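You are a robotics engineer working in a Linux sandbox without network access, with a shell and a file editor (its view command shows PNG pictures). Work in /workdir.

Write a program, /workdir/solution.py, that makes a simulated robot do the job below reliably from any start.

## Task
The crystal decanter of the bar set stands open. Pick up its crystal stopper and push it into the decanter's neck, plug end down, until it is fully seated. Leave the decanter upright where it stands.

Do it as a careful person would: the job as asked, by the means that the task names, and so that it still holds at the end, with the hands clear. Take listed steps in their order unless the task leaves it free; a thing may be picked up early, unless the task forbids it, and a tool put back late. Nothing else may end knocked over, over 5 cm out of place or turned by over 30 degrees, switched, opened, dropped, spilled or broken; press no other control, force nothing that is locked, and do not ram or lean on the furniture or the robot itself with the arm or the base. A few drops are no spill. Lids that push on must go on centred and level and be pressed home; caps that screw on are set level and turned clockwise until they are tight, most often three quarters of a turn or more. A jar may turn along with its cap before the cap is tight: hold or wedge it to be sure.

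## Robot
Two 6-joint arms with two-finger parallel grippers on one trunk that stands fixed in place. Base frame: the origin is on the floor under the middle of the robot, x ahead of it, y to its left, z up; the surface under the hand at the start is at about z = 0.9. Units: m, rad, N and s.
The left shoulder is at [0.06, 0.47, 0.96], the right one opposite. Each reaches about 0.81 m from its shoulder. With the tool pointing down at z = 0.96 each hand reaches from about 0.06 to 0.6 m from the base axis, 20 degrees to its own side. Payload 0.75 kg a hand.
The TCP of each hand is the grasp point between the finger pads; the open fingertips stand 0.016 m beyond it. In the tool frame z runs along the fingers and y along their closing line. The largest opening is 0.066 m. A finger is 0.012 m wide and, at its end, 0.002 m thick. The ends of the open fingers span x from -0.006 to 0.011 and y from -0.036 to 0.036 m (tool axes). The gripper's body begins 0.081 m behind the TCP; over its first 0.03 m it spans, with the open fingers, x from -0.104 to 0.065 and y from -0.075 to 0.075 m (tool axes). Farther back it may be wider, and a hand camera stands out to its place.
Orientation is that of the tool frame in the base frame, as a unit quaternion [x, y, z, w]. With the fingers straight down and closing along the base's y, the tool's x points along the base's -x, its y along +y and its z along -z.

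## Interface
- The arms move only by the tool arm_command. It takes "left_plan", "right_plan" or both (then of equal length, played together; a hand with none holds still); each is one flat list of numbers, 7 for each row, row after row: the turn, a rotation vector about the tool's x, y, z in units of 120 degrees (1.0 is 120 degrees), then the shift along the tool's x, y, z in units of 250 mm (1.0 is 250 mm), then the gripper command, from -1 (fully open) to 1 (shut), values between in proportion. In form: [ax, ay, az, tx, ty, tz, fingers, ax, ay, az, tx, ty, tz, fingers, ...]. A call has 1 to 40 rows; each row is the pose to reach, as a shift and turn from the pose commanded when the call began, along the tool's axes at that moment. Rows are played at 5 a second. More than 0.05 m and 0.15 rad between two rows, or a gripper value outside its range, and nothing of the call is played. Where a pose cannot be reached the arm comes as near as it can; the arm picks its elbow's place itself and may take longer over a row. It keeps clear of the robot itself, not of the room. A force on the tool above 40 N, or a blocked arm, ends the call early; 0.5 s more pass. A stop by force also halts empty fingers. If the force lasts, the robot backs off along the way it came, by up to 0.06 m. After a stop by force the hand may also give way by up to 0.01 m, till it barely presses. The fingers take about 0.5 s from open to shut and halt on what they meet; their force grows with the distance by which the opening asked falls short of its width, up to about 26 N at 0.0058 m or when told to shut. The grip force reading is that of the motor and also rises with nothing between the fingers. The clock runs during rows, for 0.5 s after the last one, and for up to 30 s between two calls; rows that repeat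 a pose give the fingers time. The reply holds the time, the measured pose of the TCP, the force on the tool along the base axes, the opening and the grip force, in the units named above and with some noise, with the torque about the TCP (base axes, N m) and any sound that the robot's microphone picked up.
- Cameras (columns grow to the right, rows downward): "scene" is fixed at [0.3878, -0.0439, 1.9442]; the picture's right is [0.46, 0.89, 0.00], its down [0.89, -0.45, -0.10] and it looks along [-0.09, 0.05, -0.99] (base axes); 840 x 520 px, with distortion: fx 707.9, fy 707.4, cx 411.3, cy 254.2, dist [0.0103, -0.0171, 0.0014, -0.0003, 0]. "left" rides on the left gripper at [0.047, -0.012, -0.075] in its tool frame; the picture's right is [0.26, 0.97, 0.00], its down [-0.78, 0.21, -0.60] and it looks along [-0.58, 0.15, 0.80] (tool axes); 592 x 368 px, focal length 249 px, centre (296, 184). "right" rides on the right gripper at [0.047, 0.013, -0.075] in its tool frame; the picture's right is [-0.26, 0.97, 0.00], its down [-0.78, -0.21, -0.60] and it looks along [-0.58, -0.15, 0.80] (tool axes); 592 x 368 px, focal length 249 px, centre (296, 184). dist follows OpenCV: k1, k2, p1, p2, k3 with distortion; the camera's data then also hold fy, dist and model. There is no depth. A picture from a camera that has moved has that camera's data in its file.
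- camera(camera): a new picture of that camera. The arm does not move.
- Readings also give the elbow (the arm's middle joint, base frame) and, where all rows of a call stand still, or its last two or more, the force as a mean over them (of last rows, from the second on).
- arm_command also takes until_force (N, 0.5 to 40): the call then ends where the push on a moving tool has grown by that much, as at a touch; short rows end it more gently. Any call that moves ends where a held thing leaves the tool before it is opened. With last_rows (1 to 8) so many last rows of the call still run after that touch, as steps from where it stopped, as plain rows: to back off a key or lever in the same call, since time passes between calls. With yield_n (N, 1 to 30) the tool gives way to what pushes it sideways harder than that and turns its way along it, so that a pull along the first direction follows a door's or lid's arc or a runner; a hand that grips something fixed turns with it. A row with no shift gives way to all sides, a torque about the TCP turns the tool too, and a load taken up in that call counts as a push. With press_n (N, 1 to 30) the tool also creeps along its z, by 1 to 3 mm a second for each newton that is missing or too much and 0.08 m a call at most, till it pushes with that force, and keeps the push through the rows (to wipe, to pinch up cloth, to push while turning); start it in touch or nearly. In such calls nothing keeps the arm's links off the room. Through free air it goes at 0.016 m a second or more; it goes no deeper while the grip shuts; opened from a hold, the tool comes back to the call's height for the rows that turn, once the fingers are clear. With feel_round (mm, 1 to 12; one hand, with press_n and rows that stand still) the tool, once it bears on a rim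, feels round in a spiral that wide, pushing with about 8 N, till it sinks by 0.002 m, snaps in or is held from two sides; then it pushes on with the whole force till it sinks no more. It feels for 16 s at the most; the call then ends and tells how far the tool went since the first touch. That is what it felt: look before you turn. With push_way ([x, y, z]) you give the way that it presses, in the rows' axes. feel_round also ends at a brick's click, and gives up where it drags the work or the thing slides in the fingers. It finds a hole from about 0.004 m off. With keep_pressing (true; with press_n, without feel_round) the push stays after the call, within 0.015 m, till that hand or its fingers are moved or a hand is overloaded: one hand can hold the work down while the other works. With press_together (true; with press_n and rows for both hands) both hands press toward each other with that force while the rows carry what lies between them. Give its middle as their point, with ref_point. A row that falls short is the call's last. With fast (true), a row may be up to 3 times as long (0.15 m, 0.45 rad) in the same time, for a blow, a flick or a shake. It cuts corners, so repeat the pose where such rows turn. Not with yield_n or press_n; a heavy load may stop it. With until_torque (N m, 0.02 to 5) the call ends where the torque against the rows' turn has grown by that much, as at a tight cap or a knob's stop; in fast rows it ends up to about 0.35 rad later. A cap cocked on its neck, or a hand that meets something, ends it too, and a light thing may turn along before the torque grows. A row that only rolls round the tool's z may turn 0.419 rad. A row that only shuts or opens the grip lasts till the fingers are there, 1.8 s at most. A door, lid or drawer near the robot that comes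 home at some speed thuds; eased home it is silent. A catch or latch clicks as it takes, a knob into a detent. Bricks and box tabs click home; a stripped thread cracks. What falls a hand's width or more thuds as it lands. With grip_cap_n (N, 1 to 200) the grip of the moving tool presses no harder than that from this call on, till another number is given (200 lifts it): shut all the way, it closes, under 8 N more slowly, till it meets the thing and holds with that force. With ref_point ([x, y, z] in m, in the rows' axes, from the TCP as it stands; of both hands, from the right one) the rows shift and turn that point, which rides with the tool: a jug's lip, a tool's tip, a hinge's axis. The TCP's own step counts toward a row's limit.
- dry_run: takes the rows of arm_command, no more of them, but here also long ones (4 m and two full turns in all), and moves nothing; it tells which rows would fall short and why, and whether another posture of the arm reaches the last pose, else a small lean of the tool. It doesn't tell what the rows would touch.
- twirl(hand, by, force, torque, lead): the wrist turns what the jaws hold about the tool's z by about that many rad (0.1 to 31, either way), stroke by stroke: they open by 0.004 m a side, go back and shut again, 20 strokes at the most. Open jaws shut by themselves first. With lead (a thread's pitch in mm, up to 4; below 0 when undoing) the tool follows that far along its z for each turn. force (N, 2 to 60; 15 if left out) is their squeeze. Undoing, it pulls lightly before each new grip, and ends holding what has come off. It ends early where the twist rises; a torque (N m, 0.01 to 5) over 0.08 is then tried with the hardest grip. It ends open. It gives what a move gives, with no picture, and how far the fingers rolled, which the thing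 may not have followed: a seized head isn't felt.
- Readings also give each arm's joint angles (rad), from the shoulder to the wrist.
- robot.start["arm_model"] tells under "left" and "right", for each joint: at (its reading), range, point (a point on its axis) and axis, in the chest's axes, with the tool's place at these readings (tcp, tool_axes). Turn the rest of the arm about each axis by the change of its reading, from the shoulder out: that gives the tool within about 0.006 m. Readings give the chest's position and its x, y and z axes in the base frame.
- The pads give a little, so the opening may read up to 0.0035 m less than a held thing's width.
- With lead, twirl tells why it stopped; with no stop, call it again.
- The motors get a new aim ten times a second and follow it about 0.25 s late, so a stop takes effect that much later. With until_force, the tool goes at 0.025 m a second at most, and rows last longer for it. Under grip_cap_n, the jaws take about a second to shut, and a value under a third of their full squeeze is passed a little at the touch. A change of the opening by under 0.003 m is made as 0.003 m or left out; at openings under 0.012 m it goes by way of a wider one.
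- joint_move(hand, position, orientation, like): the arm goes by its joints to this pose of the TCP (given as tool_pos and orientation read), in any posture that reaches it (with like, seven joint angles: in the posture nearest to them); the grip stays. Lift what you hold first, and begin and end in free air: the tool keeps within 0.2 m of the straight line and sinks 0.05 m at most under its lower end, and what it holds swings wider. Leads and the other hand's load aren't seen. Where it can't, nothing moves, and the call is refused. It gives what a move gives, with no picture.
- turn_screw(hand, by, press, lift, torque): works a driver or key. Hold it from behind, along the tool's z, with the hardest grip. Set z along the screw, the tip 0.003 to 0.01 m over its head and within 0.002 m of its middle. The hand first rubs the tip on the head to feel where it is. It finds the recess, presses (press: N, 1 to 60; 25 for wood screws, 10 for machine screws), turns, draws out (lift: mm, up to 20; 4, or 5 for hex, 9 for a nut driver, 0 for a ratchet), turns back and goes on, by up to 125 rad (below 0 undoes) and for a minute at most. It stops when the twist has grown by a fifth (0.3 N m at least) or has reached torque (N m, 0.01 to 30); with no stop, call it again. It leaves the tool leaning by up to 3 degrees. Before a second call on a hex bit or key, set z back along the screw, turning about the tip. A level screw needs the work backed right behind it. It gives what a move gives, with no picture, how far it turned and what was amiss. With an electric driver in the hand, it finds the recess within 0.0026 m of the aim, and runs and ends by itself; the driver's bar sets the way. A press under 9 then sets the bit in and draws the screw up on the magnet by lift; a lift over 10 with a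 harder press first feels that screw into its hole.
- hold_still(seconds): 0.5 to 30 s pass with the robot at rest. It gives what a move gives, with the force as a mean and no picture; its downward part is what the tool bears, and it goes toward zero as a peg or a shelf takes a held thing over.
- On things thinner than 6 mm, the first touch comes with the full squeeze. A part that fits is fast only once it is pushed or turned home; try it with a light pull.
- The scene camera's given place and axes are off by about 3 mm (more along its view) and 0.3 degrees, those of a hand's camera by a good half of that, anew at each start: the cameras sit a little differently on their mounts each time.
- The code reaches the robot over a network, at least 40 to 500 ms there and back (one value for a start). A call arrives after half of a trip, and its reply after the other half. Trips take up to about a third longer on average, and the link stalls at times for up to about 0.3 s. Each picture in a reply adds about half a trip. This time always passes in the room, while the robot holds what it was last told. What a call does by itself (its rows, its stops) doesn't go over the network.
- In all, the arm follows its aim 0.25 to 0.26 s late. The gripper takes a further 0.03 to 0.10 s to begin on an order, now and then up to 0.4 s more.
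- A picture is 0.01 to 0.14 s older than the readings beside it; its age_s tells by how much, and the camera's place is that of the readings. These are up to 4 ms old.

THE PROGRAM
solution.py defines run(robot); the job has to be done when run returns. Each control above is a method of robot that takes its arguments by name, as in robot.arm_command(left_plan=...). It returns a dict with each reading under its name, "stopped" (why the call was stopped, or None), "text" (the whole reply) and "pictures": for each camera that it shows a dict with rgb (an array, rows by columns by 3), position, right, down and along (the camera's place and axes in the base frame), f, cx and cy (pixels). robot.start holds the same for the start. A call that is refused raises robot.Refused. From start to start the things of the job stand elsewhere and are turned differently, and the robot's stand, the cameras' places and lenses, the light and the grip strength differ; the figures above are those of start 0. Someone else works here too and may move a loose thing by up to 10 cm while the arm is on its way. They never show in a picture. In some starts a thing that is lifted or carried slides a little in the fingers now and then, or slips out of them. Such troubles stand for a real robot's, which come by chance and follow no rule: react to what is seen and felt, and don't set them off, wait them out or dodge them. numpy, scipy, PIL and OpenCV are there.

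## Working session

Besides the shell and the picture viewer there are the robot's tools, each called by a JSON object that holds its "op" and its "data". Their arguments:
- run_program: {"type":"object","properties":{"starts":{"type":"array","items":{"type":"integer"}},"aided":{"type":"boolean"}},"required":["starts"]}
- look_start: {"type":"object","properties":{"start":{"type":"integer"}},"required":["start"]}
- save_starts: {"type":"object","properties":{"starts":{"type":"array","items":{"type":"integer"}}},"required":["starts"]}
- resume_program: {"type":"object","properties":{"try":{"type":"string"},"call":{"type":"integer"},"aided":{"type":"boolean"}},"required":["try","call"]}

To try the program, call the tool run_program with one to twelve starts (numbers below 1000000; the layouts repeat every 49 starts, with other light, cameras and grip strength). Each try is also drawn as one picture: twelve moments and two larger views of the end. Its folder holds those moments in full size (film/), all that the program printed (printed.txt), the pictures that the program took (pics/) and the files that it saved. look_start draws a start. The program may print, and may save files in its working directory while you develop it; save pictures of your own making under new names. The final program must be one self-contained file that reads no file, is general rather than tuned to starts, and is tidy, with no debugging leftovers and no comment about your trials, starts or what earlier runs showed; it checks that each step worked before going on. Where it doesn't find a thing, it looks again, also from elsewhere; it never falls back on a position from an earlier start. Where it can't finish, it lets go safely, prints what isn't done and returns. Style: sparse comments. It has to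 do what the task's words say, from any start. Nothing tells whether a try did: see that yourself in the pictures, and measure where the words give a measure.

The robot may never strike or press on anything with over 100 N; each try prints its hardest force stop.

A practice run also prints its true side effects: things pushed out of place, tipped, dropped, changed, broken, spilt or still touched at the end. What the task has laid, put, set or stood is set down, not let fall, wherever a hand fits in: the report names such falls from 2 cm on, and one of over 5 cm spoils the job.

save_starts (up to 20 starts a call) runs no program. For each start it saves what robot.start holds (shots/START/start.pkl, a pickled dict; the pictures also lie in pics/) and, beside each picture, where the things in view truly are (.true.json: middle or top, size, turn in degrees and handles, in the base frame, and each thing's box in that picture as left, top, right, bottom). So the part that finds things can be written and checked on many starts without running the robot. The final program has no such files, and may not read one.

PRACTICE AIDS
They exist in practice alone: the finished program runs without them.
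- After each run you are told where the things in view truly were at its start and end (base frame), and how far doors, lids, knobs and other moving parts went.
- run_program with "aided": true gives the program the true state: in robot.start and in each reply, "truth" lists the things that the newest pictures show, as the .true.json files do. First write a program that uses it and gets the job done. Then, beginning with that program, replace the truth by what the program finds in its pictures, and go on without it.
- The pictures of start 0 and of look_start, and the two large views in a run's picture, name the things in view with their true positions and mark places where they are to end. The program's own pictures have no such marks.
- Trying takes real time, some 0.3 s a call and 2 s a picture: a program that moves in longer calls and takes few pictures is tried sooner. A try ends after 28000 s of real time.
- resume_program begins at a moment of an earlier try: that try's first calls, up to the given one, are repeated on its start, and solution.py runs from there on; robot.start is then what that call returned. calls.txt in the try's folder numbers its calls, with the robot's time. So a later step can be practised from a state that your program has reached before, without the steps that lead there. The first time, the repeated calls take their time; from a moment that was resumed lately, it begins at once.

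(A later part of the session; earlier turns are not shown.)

```bash
cd /workdir && ls && wc -l src/*.py && cat build.sh dbg.py && cat src/a_geom.py
```

```text
__pycache__
build.sh
cams7.pkl
cand0.pkl
cand1.pkl
crop.py
dbg.py
dev.py
fing.py
fing2.py
fing3.py
fitshape.py
fitshape2.py
kin.py
lib0.py
medcams.pkl
o0.txt
o1.txt
pics
prof.py
replay.py
runs
sheet.py
shots
solution.py
src
src_v0
src_v1
start0
summ.py
t1.py
t10.py
t2.py
t3.py
t4.py
t5.py
t6.py
t7.py
t8.py
t9.py
tiles.py
vis0.py
vis1.py
x1.py
x2.py
x3.py
x4.py
x5.py
xh.py
  118 src/a_geom.py
  203 src/b_vision.py
  148 src/c_search.py
  247 src/d_arm.py
  232 src/e_plan.py
  266 src/f_job.py
 1214 total
#!/bin/bash
# usage: build.sh [extra files]  -> solution.py
cat /workdir/src/[a-y]_*.py "$@" > /workdir/solution.py


np.set_printoptions(precision=1,suppress=True,linewidth=200)
import sys,time,pickle,traceback
_LOG=open('log.txt','w');_pr=print
def log(*a): _pr(*a,file=_LOG,flush=True)
def print(*a): log(*a);_G['said'].append(' '.join(map(str,a)))
def show(P): return np.r_[P[:3,3]*1000,rotvec(P)/DEG]
_G=dict(n=0,ims=[],last='',said=[],views=[],pics=0,T={})
def _wrap(cls,name):
    f=getattr(cls,name)
    def g(self,*a,**k):
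        _G['job']=self
        log('==',name,'t',_G.get('t'),'call',_G['n'],*[x.name if isinstance(x,Hand) else ((x[:3,3]*1000,int(lean_of(x)/DEG+.5)) if getattr(x,'shape',0)==(4,4) else '') for x in a])
        _G['said'].append(name[:3]+''.join(x.name[0].upper() for x in a if isinstance(x,Hand)))
        return f(self,*a,**k)
    setattr(cls,name,g)
for _n in ('pick','set_down','insert','press','survey','on_decanter','nudge'):
    if hasattr(Job,_n): _wrap(Job,_n)
_fs=fit_shape
def fit_shape(shape,views,place,freedom):
    P,sc=_fs(shape,views,place,freedom)
    who=sys._getframe(1).f_code.co_name
    if who=='fit_stopper': who=sys._getframe(2).f_code.co_name
    if who not in ('<listcomp>','search','refit','judged','check_hold','<genexpr>','identify','on_decanter'):
        log('  fit',who,'D' if shape is DECANTER else 'S','%.2f'%sc,show(P)[:3],'d',np.r_[(P-place)[:3,3]*1000,rotvec(P@inv(place))/DEG])
        _draw(views[0],shape,P,'%s %.2f'%(who,sc))
    return P,sc
def _draw(v,shape,P,t):
    im=v.rgb.copy();uv=v.project(outline(shape,v,P,4)[0])
    for p,ok in zip(uv,v.shows(uv)): cv2.circle(im,(int(np.clip(p[0],-9,999)+.5),int(np.clip(p[1],-9,999)+.5)),1,(0,255,0) if ok else (255,0,255),-1)
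    im=cv2.resize(im,(444,276),interpolation=cv2.INTER_AREA);cv2.putText(im,'%d %s'%(len(_G['ims']),t),(3,270),0,.5,(255,255,0),1,cv2.LINE_AA);_G['ims'].append(im);log('   tile',len(_G['ims'])-1,'pic',_G['pics'])
_se=search
def search(shape,view,rests,*a,**k):
    t=time.time();F=_se(shape,view,rests,*a,**k);(a or k) or log('  search %.1fs'%(time.time()-t),[('%.2f'%s,(P[:2,3]*1000).round().tolist(),int(lean_of(P)/DEG)) for P,s in F[:4]]);return F
_id=identify
def identify(shape,views,families,spot):
    R=[_id(shape,views,[f],spot) for f in families];P,sc=ranked(R)[0]
    log('  identify','S' if shape is STOPPER else 'D',spot*1000,['%.2f'%s for _,s in R],*([] if P is None else [middle_of(shape,P)*1000,int(lean_of(P)/DEG+.5)]))
    if P is not None: _draw(views[0],shape,P,'ident %.2f'%sc)
    return P,sc
_od=Job.on_decanter
def _on(self):
    ins=self.inspect;V=[]
    self.inspect=lambda t:(V.append(ins(t)),V[-1])[1]
    P=_od(self);del self.inspect
    if P is None: log('  on_decanter: none')
    else:
        v=V[-1].without(DECANTER,self.room.decanter);log('  on_decanter %.2f gl %.2f depth %.1f lean %.1f'%(_fs(STOPPER,[v],P,freedoms(.1,.1))[1],glassiness(STOPPER,V[-1],P),self.room.depth(P)*1000,lean_of(P)/DEG),show(P));_draw(v,STOPPER,P,'on')
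    return P
Job.on_decanter=_on
_lk=Hand.look
def _look(self,reference=None):
    h0=self.held;t0=self.tool;v=_lk(self,reference)
    log('  look',self.name,'placed' if v.placed else ('-' if reference is None else 'NOT PLACED'),step_between(t0,self.tool)/np.repeat([MM,DEG],3),*(['held %.2f d'%self.hold_score,(apply(self.held,UP*HEAD)-apply(h0,UP*HEAD))*1000,rotvec(self.held@inv(h0))/DEG,'at',show(self.tool@self.held)[:3]] if h0 is not None else []))
    if h0 is not None: _draw(v,STOPPER,self.tool@self.held,'held %.2f'%self.hold_score)
    j=_G.get('job')
    _G['views'].append(dict(pic=_G['pics'],pose=v.pose,placed=v.placed,hand=self.name,q=self.q,error=self.error,tool=self.tool,held=self.held,held0=h0,width=self.width,truth=_G['T'],who=sys._getframe(1).f_code.co_name,decanter=j and j.room.decanter,stopper=j and j.room.stopper))
    return v
Hand.look=_look
_st=Hand.settle
def _settle(self,tool,*a,**k):
    c=_G['n'];_st(self,tool,*a,**k);log('  settle',_G['n']-c,show(inv(tool)@self.tool))
Hand.settle=_settle
class _Spy:
    def __init__(s,r): s._r=r
    def __getattr__(s,k): return getattr(s._r,k)
    def _truth(s,r):
        T={t['name']:t for t in r.get('truth',[])};_G['T']=T
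        o=' '.join('%s %s y%s t%s'%(k[8:11],T[k]['centre'],T[k].get('yaw'),T[k].get('tilt')) for k in ('crystal stopper','crystal decanter') if k in T)
        if 'crystal stopper' in T: _G['sto']=T['crystal stopper']['centre'],T['crystal stopper']['tilt']
        if o and o!=_G['last']: log('    TRUE',o);_G['last']=o
    def camera(s,**k):
        r=s._r.camera(**k);_G['n']+=1;_G['pics']+=1;s._truth(r);return r
    def arm_command(s,**k):
        r=s._r.arm_command(**k);_G['n']+=1;_G['t']=r['clock']
        n='left' if 'left_plan' in k else 'right'
        extra=[l for l in r['text'].split('\n') if not l.startswith(('left','right','clock','chest','stops so'))]
        who=[];f=sys._getframe(1)
        while f: who.append(f.f_code.co_name);f=f.f_back
        if extra or 'press' in who or 'release' in who or sys._getframe(2).f_locals.get('touching'): log('    call',_G['n'],'t',r['clock'],r[n+'_tool_pos'],r[n+'_wrist_force'],r[n+'_width'],' | '.join(extra)[:300])
        if 'feel_round' in k: _G['said'].append('FEEL')
        return r
_run=run
def run(robot):
    s=_Spy(robot);s._truth(robot.start)
    try: _run(s)
    finally:
        ims=_G['ims'];_pr('; '.join(_G['said']),'|',_G.get('sto'))
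        pickle.dump(_G['views'],open('views.pkl','wb'))
        if ims:
            ims=ims+[ims[0]*0]*(-len(ims)%4)
            cv2.imwrite('fits.jpg',np.vstack([np.hstack(ims[i:i+4]) for i in range(0,len(ims),4)])[...,::-1])
"""Put the crystal stopper into the decanter and press it home."""
import copy
import itertools
import re
from functools import cached_property

import cv2
import numpy as np
from scipy.optimize import least_squares
from scipy.spatial.transform import Rotation

TABLE = 0.9
WORK_CENTRE, WORK_REACH = (0.44, 0.02), (0.28, 0.52)
AHEAD, LEFT, UP = np.eye(3)
MM = 0.001
DEG = np.pi / 180


class Trouble(Exception):
    """A step did not work out."""


# ---------------------------------------------------------------- geometry

def rot(vector):
    return cv2.Rodrigues(np.asarray(vector, float))[0]


def rotvec(matrix):
    return Rotation.from_matrix(matrix[:3, :3]).as_rotvec()


def about(axis, angles):
    angles, cross = np.asarray(angles)[..., None, None], np.cross(np.eye(3), axis)
    return np.eye(3) + np.sin(angles) * cross + (1 - np.cos(angles)) * (cross @ cross)


def pose(place=(0, 0, 0), axes=np.eye(3)):
    matrix = np.zeros(np.broadcast_shapes(np.shape(place)[:-1], axes.shape[:-2]) + (4, 4))
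    matrix[..., :3, :3], matrix[..., :3, 3], matrix[..., 3, 3] = axes, place, 1
    return matrix


def inv(matrix):
    return pose(-matrix[:3, :3].T @ matrix[:3, 3], matrix[:3, :3].T)


def apply(matrix, points):
    return np.asarray(points) @ matrix[:3, :3].T + matrix[:3, 3]


def turned(axis, angles):
    return pose(axes=about(axis, angles))


def shifted(matrix, by):
    return pose(by) @ matrix


def twist(step, centre):
    """The motion that turns by step[3:] about centre and shifts by step[:3]."""
    turn = rot(step[3:])
    return pose(centre - turn @ centre + step[:3], turn)


def backed(tool, by):
    return tool @ pose(-UP * by)


def lean_of(matrix):
    return np.arccos(np.clip(matrix[..., 2, 2], -1, 1))


def norm(vectors):
    return np.linalg.norm(vectors, axis=-1)


def circle(z, radius):
    angles = np.arange(24) * np.pi / 12
    return np.c_[radius * np.cos(angles), radius * np.sin(angles), np.full(24, z)] * MM


def square(z, half, chamfer):
    corner = np.array([[half, half - chamfer, z], [half - chamfer, half, z]]) * MM
    return np.vstack([corner @ rot(UP * k * np.pi / 2).T for k in range(4)])


# Convex parts, with the origin in the middle of the foot.
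STOPPER = [
    np.vstack([circle(0, 12.5), circle(1.8, 13.3), circle(24, 13.8)]),
    np.vstack([circle(24, 13.8), circle(31.5, 18.3)]),
    np.vstack([square(31.5, 20.3, 2), square(41, 30.5, 4.7), square(56.3, 30.5, 4.7), square(63.5, 23.6, 3.6)]),
]
DECANTER = [
    np.vstack([square(0, 42, 4), square(3, 44, 4), square(148, 44, 4), square(150.4, 41.6, 3), circle(164, 22.7)]),
    np.vstack([circle(164, 22.7), circle(170.7, 18.1)]),
    np.vstack([circle(170.7, 18.1), circle(177, 18.1)]),
    np.vstack([circle(177, 18.1), circle(182.2, 27.3), circle(187.2, 28.3), circle(189, 23.8)]),
]
HEAD = 0.0487
HEAD_WIDTH = 0.061
LIP = 0.189
SEAT_DEPTH = 0.0218
QUARTERS = turned(UP, np.arange(4) * np.pi / 2)
# The outline of an open finger as the hand's camera sees it, in the tool frame.
FINGER = np.array([[11.6, 54.3, -10], [8.5, 33.6, 17.5], [-2.4, 33.5, 18.6], [-18.4, 37.7, -30]]) * MM


def resting(lean, step, span=360, roll=0):
    """Poses on the table with this lean, every step degrees of yaw, the middle of the head over the origin."""
    place = turned(LEFT, lean * DEG) @ turned(UP, roll * DEG) @ pose(-UP * HEAD)
    place = shifted(place, UP * (TABLE - apply(place, np.vstack(STOPPER))[:, 2].min()))
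    return turned(UP, np.arange(0, span, step) * DEG) @ place


UPRIGHT = resting(0, 7.5, 90)
# Upright; on its top; on the plug and an edge of the head; on a side of the head; on the plug and a corner.
RESTS = [UPRIGHT, resting(180, 7.5, 90), resting(66.3, 7.5), resting(90, 7.5), resting(56, 7.5, roll=45)]
```

```bash
cd /workdir && cat src/b_vision.py src/c_search.py
```

```text
# ---------------------------------------------------------------- vision

def sample(image, pixels, outside=cv2.BORDER_REPLICATE):
    pixels = pixels.astype(np.float32)
    return cv2.remap(image, pixels[..., 0], pixels[..., 1], cv2.INTER_LINEAR, borderMode=outside)


def blur(image, sigma):
    return cv2.GaussianBlur(image, (0, 0), sigma)


class View:
    """A picture free of distortion, and the pose of its camera."""

    def __init__(self, picture):
        self.rgb = np.ascontiguousarray(picture["rgb"])
        self.focal = np.array([picture["f"], picture.get("fy", picture["f"])])
        self.centre = np.array([picture["cx"], picture["cy"]]) - 0.5
        if np.any(picture.get("dist", 0)):
            lens = np.diag([*self.focal, 1.0])
            lens[:2, 2] = self.centre
            maps = cv2.initUndistortRectifyMap(lens, np.asarray(picture["dist"], float), None, lens,
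                                               self.rgb.shape[1::-1], cv2.CV_32FC1)
            self.rgb = cv2.remap(self.rgb, *maps, cv2.INTER_CUBIC, borderMode=cv2.BORDER_REPLICATE)
        axes = np.column_stack([picture["right"], picture["down"], picture["along"]])
        self.read_pose = pose(picture["position"], Rotation.from_matrix(axes).as_matrix())
        self.pose = self.read_pose
        self.clear = np.zeros(self.rgb.shape[:2], np.float32)
        self.clear[3:-3, 3:-3] = 1

    def project(self, points):
        local = (np.asarray(points) - self.pose[:3, 3]) @ self.pose[:3, :3]
        return local[..., :2] / np.maximum(local[..., 2:], MM) * self.focal + self.centre

    def shows(self, pixels):
        return sample(self.clear, np.atleast_2d(pixels)[None], cv2.BORDER_CONSTANT)[0] > 0.5

    def cover(self, mask, shape, place):
        """Blank the shape's silhouette, with a small margin, in a mask of this view."""
        for part in shape:
            hull = cv2.convexHull(self.project(apply(place, part)).clip(-5000, 5000).astype(np.int32))
            cv2.fillConvexPoly(mask, hull, 0)
            cv2.polylines(mask, [hull], True, 0, 7)
        return mask

    def without(self, shape, place):
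        view = copy.copy(self)
        view.clear = self.cover(self.clear.copy(), shape, place)
        return view

    @cached_property
    def tones(self):
        """Brightness and two colour contrasts, on a log scale."""
        red, green, blue = cv2.split(np.log(self.rgb.astype(np.float32) + 12))
        return blur(cv2.merge([(red + green + blue) / 3, 2.5 * (red - blue), 2.5 * green - 1.25 * (red + blue)]), 0.6)

    @cached_property
    def borders(self):
        return border_maps(self)

    @cached_property
    def busy(self):
        grey = self.tones[..., 0]
        return (cv2.morphologyEx(grey, cv2.MORPH_GRADIENT, np.ones((3, 3))) > 0.2).astype(np.float32)

    @cached_property
    def wood(self):
        red, green, blue = cv2.split(blur(self.rgb.astype(np.float32), 1) + 2)
        brown = (red > 1.18 * green) & (red < 2.2 * green) & (green > blue) & (green < 2.3 * blue)
        return cv2.erode((brown & (red > 25) & (red < 215)) * self.clear, np.ones((5, 5)))

    @cached_property
    def wood_hue(self):
        return np.median(self.tones[..., 1][self.wood > 0]) if self.wood.any() else 1.4


def contrast(first, second):
    step = np.sqrt(np.square(first - second).sum(-1))
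    return step / (step + 0.35)


def border_evidence(inner, outer, farther, farthest):
    """High at an edge that has calm ground outside it."""
    return contrast(inner, outer) - 0.5 * contrast(outer, farther) - 0.2 * contrast(farther, farthest)


def outline(shape, view, place, step=2.0):
    """Points along the silhouette, in the world, and their outward normals in the picture."""
    hulls = []
    for part in shape:
        corners = apply(place, part)
        pixels = view.project(corners)
        order = cv2.convexHull(pixels.astype(np.float32), returnPoints=False)[:, 0]
        after = np.roll(order, -1)
        sides = pixels[after] - pixels[order]
        lengths = norm(sides) + 1e-9
        hulls.append((corners[order], corners[after], pixels[order], lengths, sides[:, ::-1] * [1, -1] / lengths[:, None]))
    points, normals = [], []
    for own in hulls:
        starts, ends, _, lengths, outward = own
        run = np.r_[0, np.cumsum(lengths)]
        marks = np.arange(step / 2, run[-1], max(step, run[-1] / 600))
        side = np.searchsorted(run, marks) - 1
        along = starts[side] + (ends - starts)[side] * ((marks - run[side]) / lengths[side])[:, None]
        beside = view.project(along) + 0.7 * outward[side]
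        free = np.ones(len(marks), bool)
        for other in hulls:
            if other is not own:
                free &= (beside @ other[4].T - (other[2] * other[4]).sum(1)).max(1) > 0
        points.append(along[free])
        normals.append(outward[side][free])
    return np.vstack(points), np.vstack(normals)


class Edges:
    """The evidence across an outline in some views, and how each degree of freedom moves that outline."""
    STEP = 0.5

    def __init__(self, trace, views, place, freedom, centre, reach):
        self.offsets = np.arange(-reach, reach + self.STEP, self.STEP)
        line = np.arange(-reach - 1, reach + 5 + self.STEP, self.STEP)
        profiles, slopes, self.total = [], [], 0
        for view in views:
            points, normals = trace(view, place)
            self.total += len(points)
            pixels = view.project(points)
            seen = view.shows(pixels)
            if seen.sum() < 3:
                continue
            points, normals, pixels = points[seen], normals[seen], pixels[seen]
            tones = sample(view.tones, pixels[:, None] + normals[:, None] * line[:, None])
            count = len(self.offsets)
            profiles.append(border_evidence(*(tones[:, k:k + count] for k in (0, 4, 8, 12))))
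            moved = points + 0.01 * (freedom[:, None, :3] + np.cross(freedom[:, None, 3:], points - centre))
            slopes.append(100 * ((view.project(moved) - pixels) * normals).sum(-1).T)
        self.profiles = np.vstack(profiles or [np.zeros((1, len(self.offsets)), np.float32)])
        self.slopes = np.vstack(slopes or [np.zeros((1, len(freedom)))])

    def scores(self, steps, slack=0):
        profiles = cv2.dilate(self.profiles, np.ones((1, 2 * slack + 1)))
        index = np.rint((steps @ self.slopes.T - self.offsets[0]) / self.STEP).astype(int)
        return profiles[np.arange(len(profiles)), index.clip(0, len(self.offsets) - 1)].mean(-1)

    def climb(self, step, spent, widths):
        """Mean shift to the nearest peak, against a prior of which spent is used up already."""
        weights = np.maximum(self.profiles, 0) ** 2
        for width in widths:
            near = weights * np.exp(-0.5 * ((self.offsets - (self.slopes @ step)[:, None]) / width) ** 2)
            mass = near.sum(1) + 1e-9
            trust = mass / (mass + 0.1 * width) / width ** 2 * 0.15
            system = self.slopes.T * trust
            step = np.linalg.solve(system @ self.slopes + np.eye(len(step)),
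                                   system @ (near @ self.offsets / mass) - spent)
        return step


def fit(trace, views, place, freedom, centre):
    """Move place by the rows of freedom (twists about centre, one sigma each) till the outline meets the edges."""
    freedom = np.asarray(freedom, float)
    spent = np.zeros(len(freedom))
    draws = np.random.default_rng(0).normal(size=(3000, len(freedom)))
    widest = np.percentile(norm(Edges(trace, views, place, freedom, centre, 1).slopes), 80)
    for spread in (1, 0.3, 0):
        reach = int(np.clip(3 * widest * spread, 6, 70))
        edges = Edges(trace, views, twist(spent @ freedom, centre) @ place, freedom, centre, reach)
        steps = np.zeros((1, len(freedom)))
        if spread:
            tries = draws * spread
            merit = edges.scores(tries, slack=max(1, reach // 8)) - 0.004 * np.square(tries + spent).sum(1)
            steps = np.vstack([steps, tries[np.argsort(-merit)[:6]]])
        widths = np.geomspace(max(1.5, reach / 10), 0.8, 14)
        steps = np.array([edges.climb(step, spent, widths) for step in steps])
        merit = edges.scores(steps) - 0.002 * np.square(steps + spent).sum(1)
        spent = spent + steps[merit.argmax()]
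    score = edges.scores(steps)[merit.argmax()] * min(1, len(edges.profiles) / np.clip(edges.total / 2, 1, 80))
    return twist(spent @ freedom, centre) @ place, float(score)


def freedoms(x=0, y=0, z=0, roll=0, pitch=0, yaw=0, axes=np.eye(3)):
    """Independent spreads in millimetres and degrees, along and about the given axes."""
    spreads = np.array([x * MM, y * MM, z * MM, roll * DEG, pitch * DEG, yaw * DEG])
    return (np.diag(spreads) @ np.kron(np.eye(2), axes.T))[spreads > 0]


def middle_of(shape, place):
    return apply(place, UP * (HEAD if shape is STOPPER else 0.55 * LIP))


def fit_shape(shape, views, place, freedom):
    return fit(lambda view, at: outline(shape, view, at), views, place, freedom, middle_of(shape, place))


def finger_edges(view, tool):
    points, normals = [], []
    for side in (1, -1):
        chain = apply(tool, FINGER * [1, side, 1])
        for start, end, count in zip(chain, chain[1:], (30, 16, 30)):
            points.append(start + (end - start) * np.linspace(0.1, 0.9, count)[:, None])
            run = view.project(end) - view.project(start)
            normals.append(np.tile(side * run[::-1] * [-1, 1] / norm(run), (count, 1)))
    return np.vstack(points), np.vstack(normals)


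def border_maps(view):
    """Evidence of a border at each pixel, for sixteen outward directions."""
    height, width = view.clear.shape
    maps = np.zeros((16, height, width), np.float32)
    for k in range(16):
        way = np.array([np.cos(k * np.pi / 8), np.sin(k * np.pi / 8)])
        layers = [cv2.warpAffine(view.tones, np.c_[np.eye(2), -way * offset], (width, height),
                                 borderMode=cv2.BORDER_REPLICATE) for offset in (-1, 1, 3, 5)]
        maps[k] = cv2.dilate(border_evidence(*layers), np.ones((3, 3))) * view.clear
    return maps


def glassiness(shape, view, place):
    """From 0 to 1: the inside of the silhouette is full of fine edges and greyer than the table."""
    rim = view.project(outline(shape, view, place)[0])
    inside = np.vstack([rim.mean(0) + (rim - rim.mean(0)) * share for share in (0.3, 0.5, 0.7, 0.85)])
    inside = inside[view.shows(inside)][None]
    if inside.shape[1] < 20:
        return 0.0
    busy = sample(view.busy, inside).mean()
    greyer = view.wood_hue - np.median(sample(view.tones, inside)[..., 1])
    return float(np.clip((busy - 0.12) / 0.25, 0, 1) * np.clip((greyer - 0.15) / 0.35, 0, 1))


def search(shape, view, rests, centre=WORK_CENTRE, reach=WORK_REACH, keep=8):
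    """Slide the shape, in each of its resting poses, over a part of the table; the best fits come first."""
    maps, found = view.borders, []
    height, width = view.clear.shape
    cell = 0.04
    steps = np.array(list(itertools.product((np.arange(16) - 7.5) * cell / 16, repeat=2)), np.float32)
    for x, y in itertools.product(*(mid + np.arange(cell / 2 - half, half, cell) for mid, half in zip(centre, reach))):
        middle = middle_of(shape, shifted(rests[0], (x, y, 0)))
        depth = apply(inv(view.pose), middle)[2]
        pixels = view.project(middle + np.c_[2 * steps, np.zeros(len(steps))])
        if depth < 0.08 or (sample(view.busy, pixels[None])[0] * view.shows(pixels)).mean() < 0.04:
            continue
        best = (-1, None)
        for rest in rests:
            place = shifted(rest, (x, y, 0))
            points, normals = outline(shape, view, place, step=max(2, 0.004 * view.focal[0] / depth))
            pixels = view.project(points)
            slopes = np.array([view.project(points + way * MM) - pixels for way in np.eye(3)[:2]]) / MM
            moved = (pixels.ravel() + 0.5).astype(np.float32) + steps @ slopes.reshape(2, -1).astype(np.float32)
            moved = moved.astype(np.int32)
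            layer = np.rint(np.arctan2(normals[:, 1], normals[:, 0]) * 8 / np.pi).astype(np.int32) % 16
            scores = maps.take((layer * height + moved[:, 1::2].clip(0, height - 1)) * width
                               + moved[:, ::2].clip(0, width - 1)).mean(1)
            if scores.max() > best[0]:
                best = scores.max(), shifted(place, (*steps[scores.argmax()], 0))
        found.append((best[1], best[0] * glassiness(shape, view, best[1])))
    fits = [fit_shape(shape, [view], place, freedoms(2, 2, yaw=3)) for place, _ in ranked(found)[:keep]]
    return ranked((place, score * glassiness(shape, view, place)) for place, score in fits)


def ranked(fits):
    return sorted(fits, key=lambda item: -item[1])


def identify(shape, views, families, spot):
    """The pose near a spot that the views bear out best, of those that the first view suggests."""
    def judged(place, freedom, weight=1.0):
        place, score = fit_shape(shape, views, place, freedom)
        return place, weight * score * glassiness(shape, views[0], place)

    fits = ranked(judged(place, freedoms(2, 2, yaw=2)) for rests in families
                  for place, _ in search(shape, views[0], rests, spot[:2], (0.04, 0.04), keep=3)[:2])
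    if fits and fits[0][1] < 0.33 and shape is STOPPER:
        fits += [judged(place, freedoms(5, 5, 5, 8, 8, 8), 0.85) for place, _ in fits[:6]]
    return ranked(fits + [(None, 0.0)])[0]


def newcomers(view, before):
    """Points over the table where something with fine edges has turned up since an earlier view of a fixed camera."""
    change = (norm(blur(view.tones - before.tones, 1)) > 0.2) * cv2.dilate(view.busy, np.ones((5, 5)))
    change, spots = blur(change, 10), []
    peaks = np.argwhere((change == cv2.dilate(change, np.ones((41, 41)))) & (change > 0.2))
    for row, column in sorted(peaks, key=lambda peak: -change[tuple(peak)]):
        ray = view.pose[:3, :3] @ np.r_[((column, row) - view.centre) / view.focal, 1]
        spots.append(view.pose[:3, 3] + ray * (TABLE + 0.03 - view.pose[2, 3]) / ray[2])
    return [spot for spot in spots if (np.abs(spot[:2] - WORK_CENTRE) < WORK_REACH).all()]


def grain(view, ground, sigma):
    """The wood's grain as the view shows it on a grid of table points, and where it shows wood at all."""
    pixels = view.project(ground)
    rays = ground - view.pose[:3, 3]
    usable = (rays @ view.pose[:3, 2] > 0.03) & (-rays[..., 2] > 0.22 * norm(rays))
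    mask = usable * (sample(view.wood, pixels, cv2.BORDER_CONSTANT) > 0.9).astype(np.float32)
    grey = sample(view.tones[..., 0].copy(), pixels) * mask
    fine, coarse = (blur(grey, s) / (blur(mask, s) + 1e-4) for s in (sigma, 6 * sigma))
    return ((fine - coarse) * mask)[::2, ::2].copy(), mask[::2, ::2]


def grain_matches(view, reference, cell, reach, half=12):
    """Pairs of table points, as the view and the reference place them, and how sharp each pair is along x and y."""
    spot = view.pose[:2, 3] + 0.15 * view.pose[:2, 2]
    axis = np.arange(-0.3, 0.3, cell / 2)
    ground = np.dstack([*np.meshgrid(spot[0] + axis, spot[1] + axis, indexing="ij"), np.full((len(axis),) * 2, TABLE)])
    (own, own_mask), (other, other_mask) = grain(view, ground, 1.6), grain(reference, ground, 1.6)
    ground, margin, rows = ground[::2, ::2], half + reach, []
    covered = np.minimum(*(cv2.blur(mask, (2 * half + 1,) * 2) for mask in (own_mask, other_mask)))
    for i, j in itertools.product(range(margin, len(ground) - margin, int(0.016 / cell)), repeat=2):
        if covered[i, j] < 0.7:
            continue
        likeness = cv2.matchTemplate(other[i - margin:i + margin + 1, j - margin:j + margin + 1],
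                                     own[i - half:i + half + 1, j - half:j + half + 1], cv2.TM_CCOEFF_NORMED)
        a, b = np.unravel_index(likeness.argmax(), likeness.shape)
        if likeness[a, b] < 0.5 or min(a, b) == 0 or max(a, b) == 2 * reach:
            continue
        before, after = likeness[[a - 1, a], [b, b - 1]], likeness[[a + 1, a], [b, b + 1]]
        bend = 2 * likeness[a, b] - before - after + 1e-6
        shift = (np.array([a, b]) - reach + (after - before) / (2 * bend)) * cell
        rows.append([*ground[i, j], *(ground[i, j, :2] + shift), *np.minimum(1, np.sqrt(bend / 0.15))])
    return np.array(rows).reshape(-1, 7)


def register(view, reference, freedom):
    """Match the table's grain with the reference view, moving the view by the rows of freedom (one sigma each).

    Gives the amounts of these motions and their covariance, or None if too little of the grain agrees.
    """
    first, amounts = view.pose, np.zeros(len(freedom))
    eye = first[:3, 3]

    def misses(amounts, rays, pairs, scale):
        moved = twist(amounts @ freedom, eye) @ first
        turned = rays @ moved[:3, :3].T
        hits = moved[:2, 3] + turned[:, :2] * (TABLE - moved[2, 3]) / np.minimum(turned[:, 2:], -MM)
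        miss = ((hits - pairs[:, 3:5]) * pairs[:, 5:]).ravel() / MM
        return np.r_[np.sign(miss) * scale * np.sqrt(np.log1p((miss / scale) ** 2)), amounts]

    levels = [(1.5 * MM, 8, (2, 0.7)), (1.5 * MM, 3, (0.5,))]
    if norm(freedom[:, 3:].ravel()) > 1.2 * DEG:
        levels.insert(0, (2.5 * MM, 20, (10, 4, 1.5)))
    for cell, reach, scales in levels:
        pairs = grain_matches(view, reference, cell, reach)
        rays = apply(inv(view.pose), pairs[:, :3])
        for scale in scales:
            result = least_squares(misses, amounts, args=(rays, pairs, scale))
            amounts = result.x
        view.pose = twist(amounts @ freedom, eye) @ first
    view.pose = first
    agreeing = (norm(result.fun[:2 * len(pairs)].reshape(-1, 2)) < 0.55).sum()
    if agreeing < max(25, 0.55 * len(pairs)) or norm(amounts) > 6:
        return None
    return amounts, np.linalg.inv(result.jac.T @ result.jac)
```

```bash
cd /workdir && cat src/d_arm.py
```

```text
# ---------------------------------------------------------------- arms

OPEN, SHUT = -1.0, 1.0
UPPER_ARM, ELBOW_OFFSET, FOREARM, WRIST_TO_TCP = 0.3, 0.0596, 0.3, 0.2
# Half the dead band that friction gives each joint, and how far gravity lets each sink (rad).
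FRICTION = np.array([3.5, 14, 5, 4, 5, 5]) * 1e-3
SAG = np.array([0, 14, 6, 0, 1, 0]) * 1e-3
# Spread of the errors in the six joint readings, the arm's place and the camera's turn; their drift between looks.
ERROR_SPREAD = np.r_[np.array([0.8, 0.4, 0.4, 3, 1.5, 2]) * DEG, np.array([5, 5, 2]) * MM, [0.3 * DEG] * 3]
ERROR_DRIFT = np.r_[[0.06 * DEG] * 3, [0.12 * DEG] * 3, [0.5 * MM] * 3, [0] * 3]
# Spheres (x, y, z, radius) round an open finger, and round the gripper with its camera and the wrist.
FINGER_SPHERES = np.array([(3, 37, 10, 8), (0, 43, -10, 14), (-5, 50, -35, 20), (-8, 55, -62, 24)]) * MM
BODY_SPHERES = np.array([(x, y, -100, 30) for x in (-78, -20, 38) for y in (-50, 0, 50)]
                        + [(47, 0, -80, 30), (-115, 0, -105, 38), (0, 0, -150, 50), (0, 0, -200, 50)]) * MM
OPEN_HAND, SHUT_HAND = (np.vstack([finger, finger * (1, -1, 1, 1), BODY_SPHERES])
                        for finger in (FINGER_SPHERES, FINGER_SPHERES - (0, 0.033, 0, 0)))


def pointing(place, heading, tilt):
    """A tool pose with a level closing line, the fingers tilted from straight down toward heading."""
    return pose(place, about(UP, heading) @ about(LEFT, np.pi - tilt))


def step_between(first, second):
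    return np.r_[second[:3, 3] - first[:3, 3], rotvec(second @ inv(first))]


def between(first, second, share):
    return twist(step_between(first, second) * share, first[:3, 3]) @ first


def eased(seconds):
    count = int(5 * seconds) + 2
    shares = np.arange(1, count + 1) / count
    return shares - 0.7 * np.sin(2 * np.pi * shares) / (2 * np.pi)


class Arm:
    """Kinematics of one arm: waist, shoulder, elbow and a spherical wrist. Takes stacks of poses, too."""

    def __init__(self, start, name):
        model = start["arm_model"][name]
        self.shoulder = np.add(model["point"][1], start["chest position"])
        self.sense = np.sign(model["axis"][0][2])
        self.limits = np.delete(np.array(model["range"]), 2, axis=0)

    def chain(self, q):
        """The tool's pose and the elbow's place."""
        q = np.moveaxis(q, -1, 0)
        upper = about(UP, self.sense * q[0]) @ about(LEFT, q[1])
        fore = upper @ about(LEFT, q[2])
        axes = fore @ about(UP, self.sense * q[3]) @ about(LEFT, q[4]) @ about(UP, self.sense * q[5])
        elbow = self.shoulder + upper @ np.array([ELBOW_OFFSET, 0, UPPER_ARM])
        return pose(elbow + FOREARM * fore[..., 2] + WRIST_TO_TCP * axes[..., 2], axes), elbow

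    def forward(self, q):
        return self.chain(q)[0]

    def joints(self, tool):
        """Elbow up and wrist bent forward; a pose too far away gives the stretched arm."""
        x, y, z = np.moveaxis(tool[..., :3, 3] - WRIST_TO_TCP * tool[..., :3, 2] - self.shoulder, -1, 0)
        upper, kink = np.hypot(UPPER_ARM, ELBOW_OFFSET), np.arctan2(ELBOW_OFFSET, UPPER_ARM)
        bend = np.arccos(np.clip((x * x + y * y + z * z - upper ** 2 - FOREARM ** 2) / (2 * upper * FOREARM), -1, 1))
        lift = np.arctan2(np.hypot(x, y), z) - np.arctan2(FOREARM * np.sin(bend), upper + FOREARM * np.cos(bend))
        heading = np.arctan2(y, x)
        wrist = about(LEFT, -lift - bend) @ about(UP, -heading) @ tool[..., :3, :3]
        return np.stack([self.sense * heading, lift - kink, bend + kink,
                         self.sense * np.arctan2(wrist[..., 1, 2], wrist[..., 0, 2]), lean_of(wrist),
                         self.sense * np.arctan2(wrist[..., 2, 1], -wrist[..., 2, 0])], -1)

    def ease(self, q):
        """The least margin, in rad, that these angles leave to the joints' stops and to the singular postures."""
        stops = np.minimum(q - self.limits[:, 0], self.limits[:, 1] - q).min(-1)
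        return np.minimum(stops, np.minimum(0.6 * (q[..., 2] - 0.42), q[..., 4] - 0.2))


class Hand:
    """One arm with its gripper and camera. Poses are true ones: readings less the errors that the camera has shown."""

    def __init__(self, robot, name):
        self.robot, self.name, self.arm = robot, name, Arm(robot.start, name)
        self.note(robot.start)
        self.grip, self.held, self.snapped, self.calibrated = OPEN, None, False, False
        self.error, self.covariance = np.zeros(12), np.diag(ERROR_SPREAD ** 2)
        self.mount, self.mount_known = inv(self.tool) @ View(robot.start["pictures"][name]).pose, False
        self.bias = -SAG
        self.command = self.arm.forward(self.q + self.bias)

    def note(self, reply):
        axes = Rotation.from_quat(reply[self.name + "_orientation"]).as_matrix()
        self.q = self.arm.joints(pose(reply[self.name + "_tool_pos"], axes))
        self.width, self.push = reply[self.name + "_width"], reply[self.name + "_wrist_force"][2]

    @property
    def tool(self):
        return self.forward(self.q)

    @property
    def gripping(self):
        return self.grip == SHUT and self.width > 0.5 * HEAD_WIDTH

    @property
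    def load(self):
        return self.tool @ self.held

    def forward(self, q):
        return shifted(self.arm.forward(q + self.error[:6]), self.error[6:9])

    def joints(self, tool):
        return self.arm.joints(shifted(tool, -self.error[6:9])) - self.error[:6]

    def camera(self, error):
        return shifted(self.arm.forward(self.q + error[:6]), error[6:9]) @ pose(axes=rot(error[9:])) @ self.mount

    def spheres(self, q, shape=OPEN_HAND):
        """Centres and radii of spheres round the hand and the forearm at these joint angles."""
        tool, elbow = self.arm.chain(q + self.error[:6])
        hand = shape[:, :3] @ np.swapaxes(tool[..., :3, :3], -1, -2) + tool[..., None, :3, 3]
        wrist = hand[..., -1:, :]
        forearm = wrist + (elbow[..., None, :] - wrist) * np.array([[0.2], [0.4], [0.6]])
        return np.concatenate([hand, forearm], -2) + self.error[6:9], np.r_[shape[:, 3], [0.045] * 3]

    def play(self, commands, **options):
        """Send command poses as rows; gives the reason for an early stop, or None."""
        for first in range(0, len(commands), 40):
            rows = []
            for command in commands[first:first + 40]:
                step = inv(self.command) @ command
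                rows += [*(rotvec(step) / (120 * DEG)), *(step[:3, 3] / 0.25), self.grip]
            try:
                reply = self.robot.arm_command(**{self.name + "_plan": [float(value) for value in rows]}, **options)
            except self.robot.Refused as refusal:
                raise Trouble(f"a move was refused ({refusal})") from refusal
            self.note(reply)
            for sound in re.findall(r"snap|click|pop", " ".join(re.findall(r"heard:.*", reply["text"]))):
                self.snapped = sound != "pop"
            self.command = self.arm.forward(self.q + self.bias) if reply["stopped"] else command
            if self.held is not None and not self.gripping:
                self.held = None
                raise Trouble("the stopper slipped out of the fingers")
            if reply["stopped"]:
                return reply["stopped"]
        return None

    def follow(self, path, touching=False):
        """Run through joint angles, leading each joint by its sag and friction."""
        before, start, commands = self.q, self.q, [self.command]
        side = np.clip((self.arm.joints(self.command) - self.q - self.bias) / FRICTION, -1, 1)
        for q in path:
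            side = np.clip(side + (q - before) / 1e-3, -1, 1)
            goal, last = self.arm.forward(q + self.bias + FRICTION * side), commands[-1]
            parts = int((norm(step_between(last, goal).reshape(2, 3)) / (0.045, 0.14)).max()) + 1
            commands += [between(last, goal, (k + 1) / parts) for k in range(parts)]
            before = q
        stopped = self.play(commands[1:] + commands[-1:])
        if touching:
            return
        if stopped:
            raise Trouble(f"the {self.name} arm was stopped ({stopped})")
        lead = self.arm.joints(self.command) - self.q
        slid = (self.q - start) * side > 3e-3
        side = np.where(slid, side, np.clip((lead - self.bias) / FRICTION, -1, 1))
        self.bias = self.bias + np.clip(0.7 * (lead - FRICTION * side - self.bias), -FRICTION, FRICTION)

    def line(self, tool, speed=0.05, touching=False):
        step = step_between(self.tool, tool)
        seconds = max(norm(step[:3]) / speed, norm(step[3:]) / 0.3)
        path = self.joints(np.array([between(self.tool, tool, share) for share in eased(seconds)]))
        if self.arm.ease(path[-1]) < min(-0.05, self.arm.ease(self.q)):
            raise Trouble(f"the {self.name} arm is at the end of its reach")
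        self.follow(path, touching)

    def settle(self, tool, weights, tries=5):
        """Creep up on a pose till the miss along the base axes, times the weights, is under a millimetre."""
        for _ in range(tries):
            miss = step_between(self.tool, tool)
            if norm(weights @ miss[:3]) < MM and norm(miss[3:]) < 0.8 * DEG:
                return
            self.line(tool, 0.04)

    def relax(self):
        """Stop pushing, without moving."""
        neutral = self.arm.forward(self.q + self.bias)
        self.play([between(self.command, neutral, share) for share in (0.25, 0.5, 0.75, 1, 1)])

    def set_grip(self, grip):
        self.grip, self.held = grip, None
        self.play([self.command] * 5)

    def bear_down(self, reading):
        """Push straight down till the force reads this much; the arm then gives way by itself."""
        rows = [shifted(self.command, -UP * depth) for depth in np.arange(0.003, 0.09, 0.003)]
        if not self.play(rows, until_force=float(np.clip(reading - self.push, 2, 40))):
            self.relax()

    def feel_round(self):
        way = self.command[:3, :3].T @ -UP
        if not self.play([self.command] * 15, press_n=12, feel_round=8, push_way=way.tolist()):
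            self.bear_down(0)

    def look(self, reference=None):
        """Take a picture; if it shows enough of the table, learn from it where the hand truly is."""
        view = View(self.robot.camera(camera=self.name)["pictures"][self.name])
        view.pose = self.camera(self.error)
        if self.grip == OPEN and not self.mount_known:
            tool, score = fit(finger_edges, [view], self.tool, freedoms(2, 2, 2), self.tool[:3, 3])
            if score > 0.25:
                self.mount, self.mount_known = inv(tool) @ self.tool @ self.mount, True
                view.pose = self.camera(self.error)
        for side in (1, -1):
            ends = view.project(apply(self.tool, (FINGER + LEFT * (self.width / 2 - 0.034)) * (1, side, 1)))
            ends[[0, 3]] += 8 * (ends[[0, 3]] - ends[[1, 2]])
            cv2.fillPoly(view.clear, [ends.astype(np.int32)], 0)
            cv2.polylines(view.clear, [ends.astype(np.int32)], True, 0, 9)
        if self.held is not None:
            self.check_hold(view)
        view.placed = reference is not None and self.calibrate(view, reference)
        return view

    def calibrate(self, view, reference):
        """A Kalman update of the errors from the table's grain."""
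        self.covariance = self.covariance + np.diag(ERROR_DRIFT ** 2)
        slopes = np.array([step_between(view.pose, self.camera(self.error + nudge)) for nudge in np.eye(12) * 1e-4]) / 1e-4
        root = np.linalg.cholesky(self.covariance)
        match = register(view, reference, root.T @ slopes)
        if match:
            self.error, self.covariance = self.error + root @ match[0], root @ match[1] @ root.T
            view.pose, self.calibrated = self.camera(self.error), True
        return bool(match)

    def check_hold(self, view):
        """Measure how the stopper sits in the fingers, and blank it in the view."""
        tool = self.tool

        def refit(slide, pivot, x=0, z=0):
            freedom = freedoms(slide, 1, slide, 1, pivot, 1, axes=tool[:3, :3])
            return fit_shape(STOPPER, [view], tool @ pose((x, 0, z)) @ self.held, freedom)

        fits = [refit(2, 3), refit(5, 8)]
        if ranked(fits)[0][1] < 0.33:
            fits += [refit(4, 10, x * MM, z * MM) for x in (-12, 0, 12) for z in (-10, 0, 10, 20, 30)]
        place, self.hold_score = ranked(fits)[0]
        if self.hold_score > 0.2:
            self.held = inv(tool) @ place
        view.cover(view.clear, STOPPER, tool @ self.held)
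```

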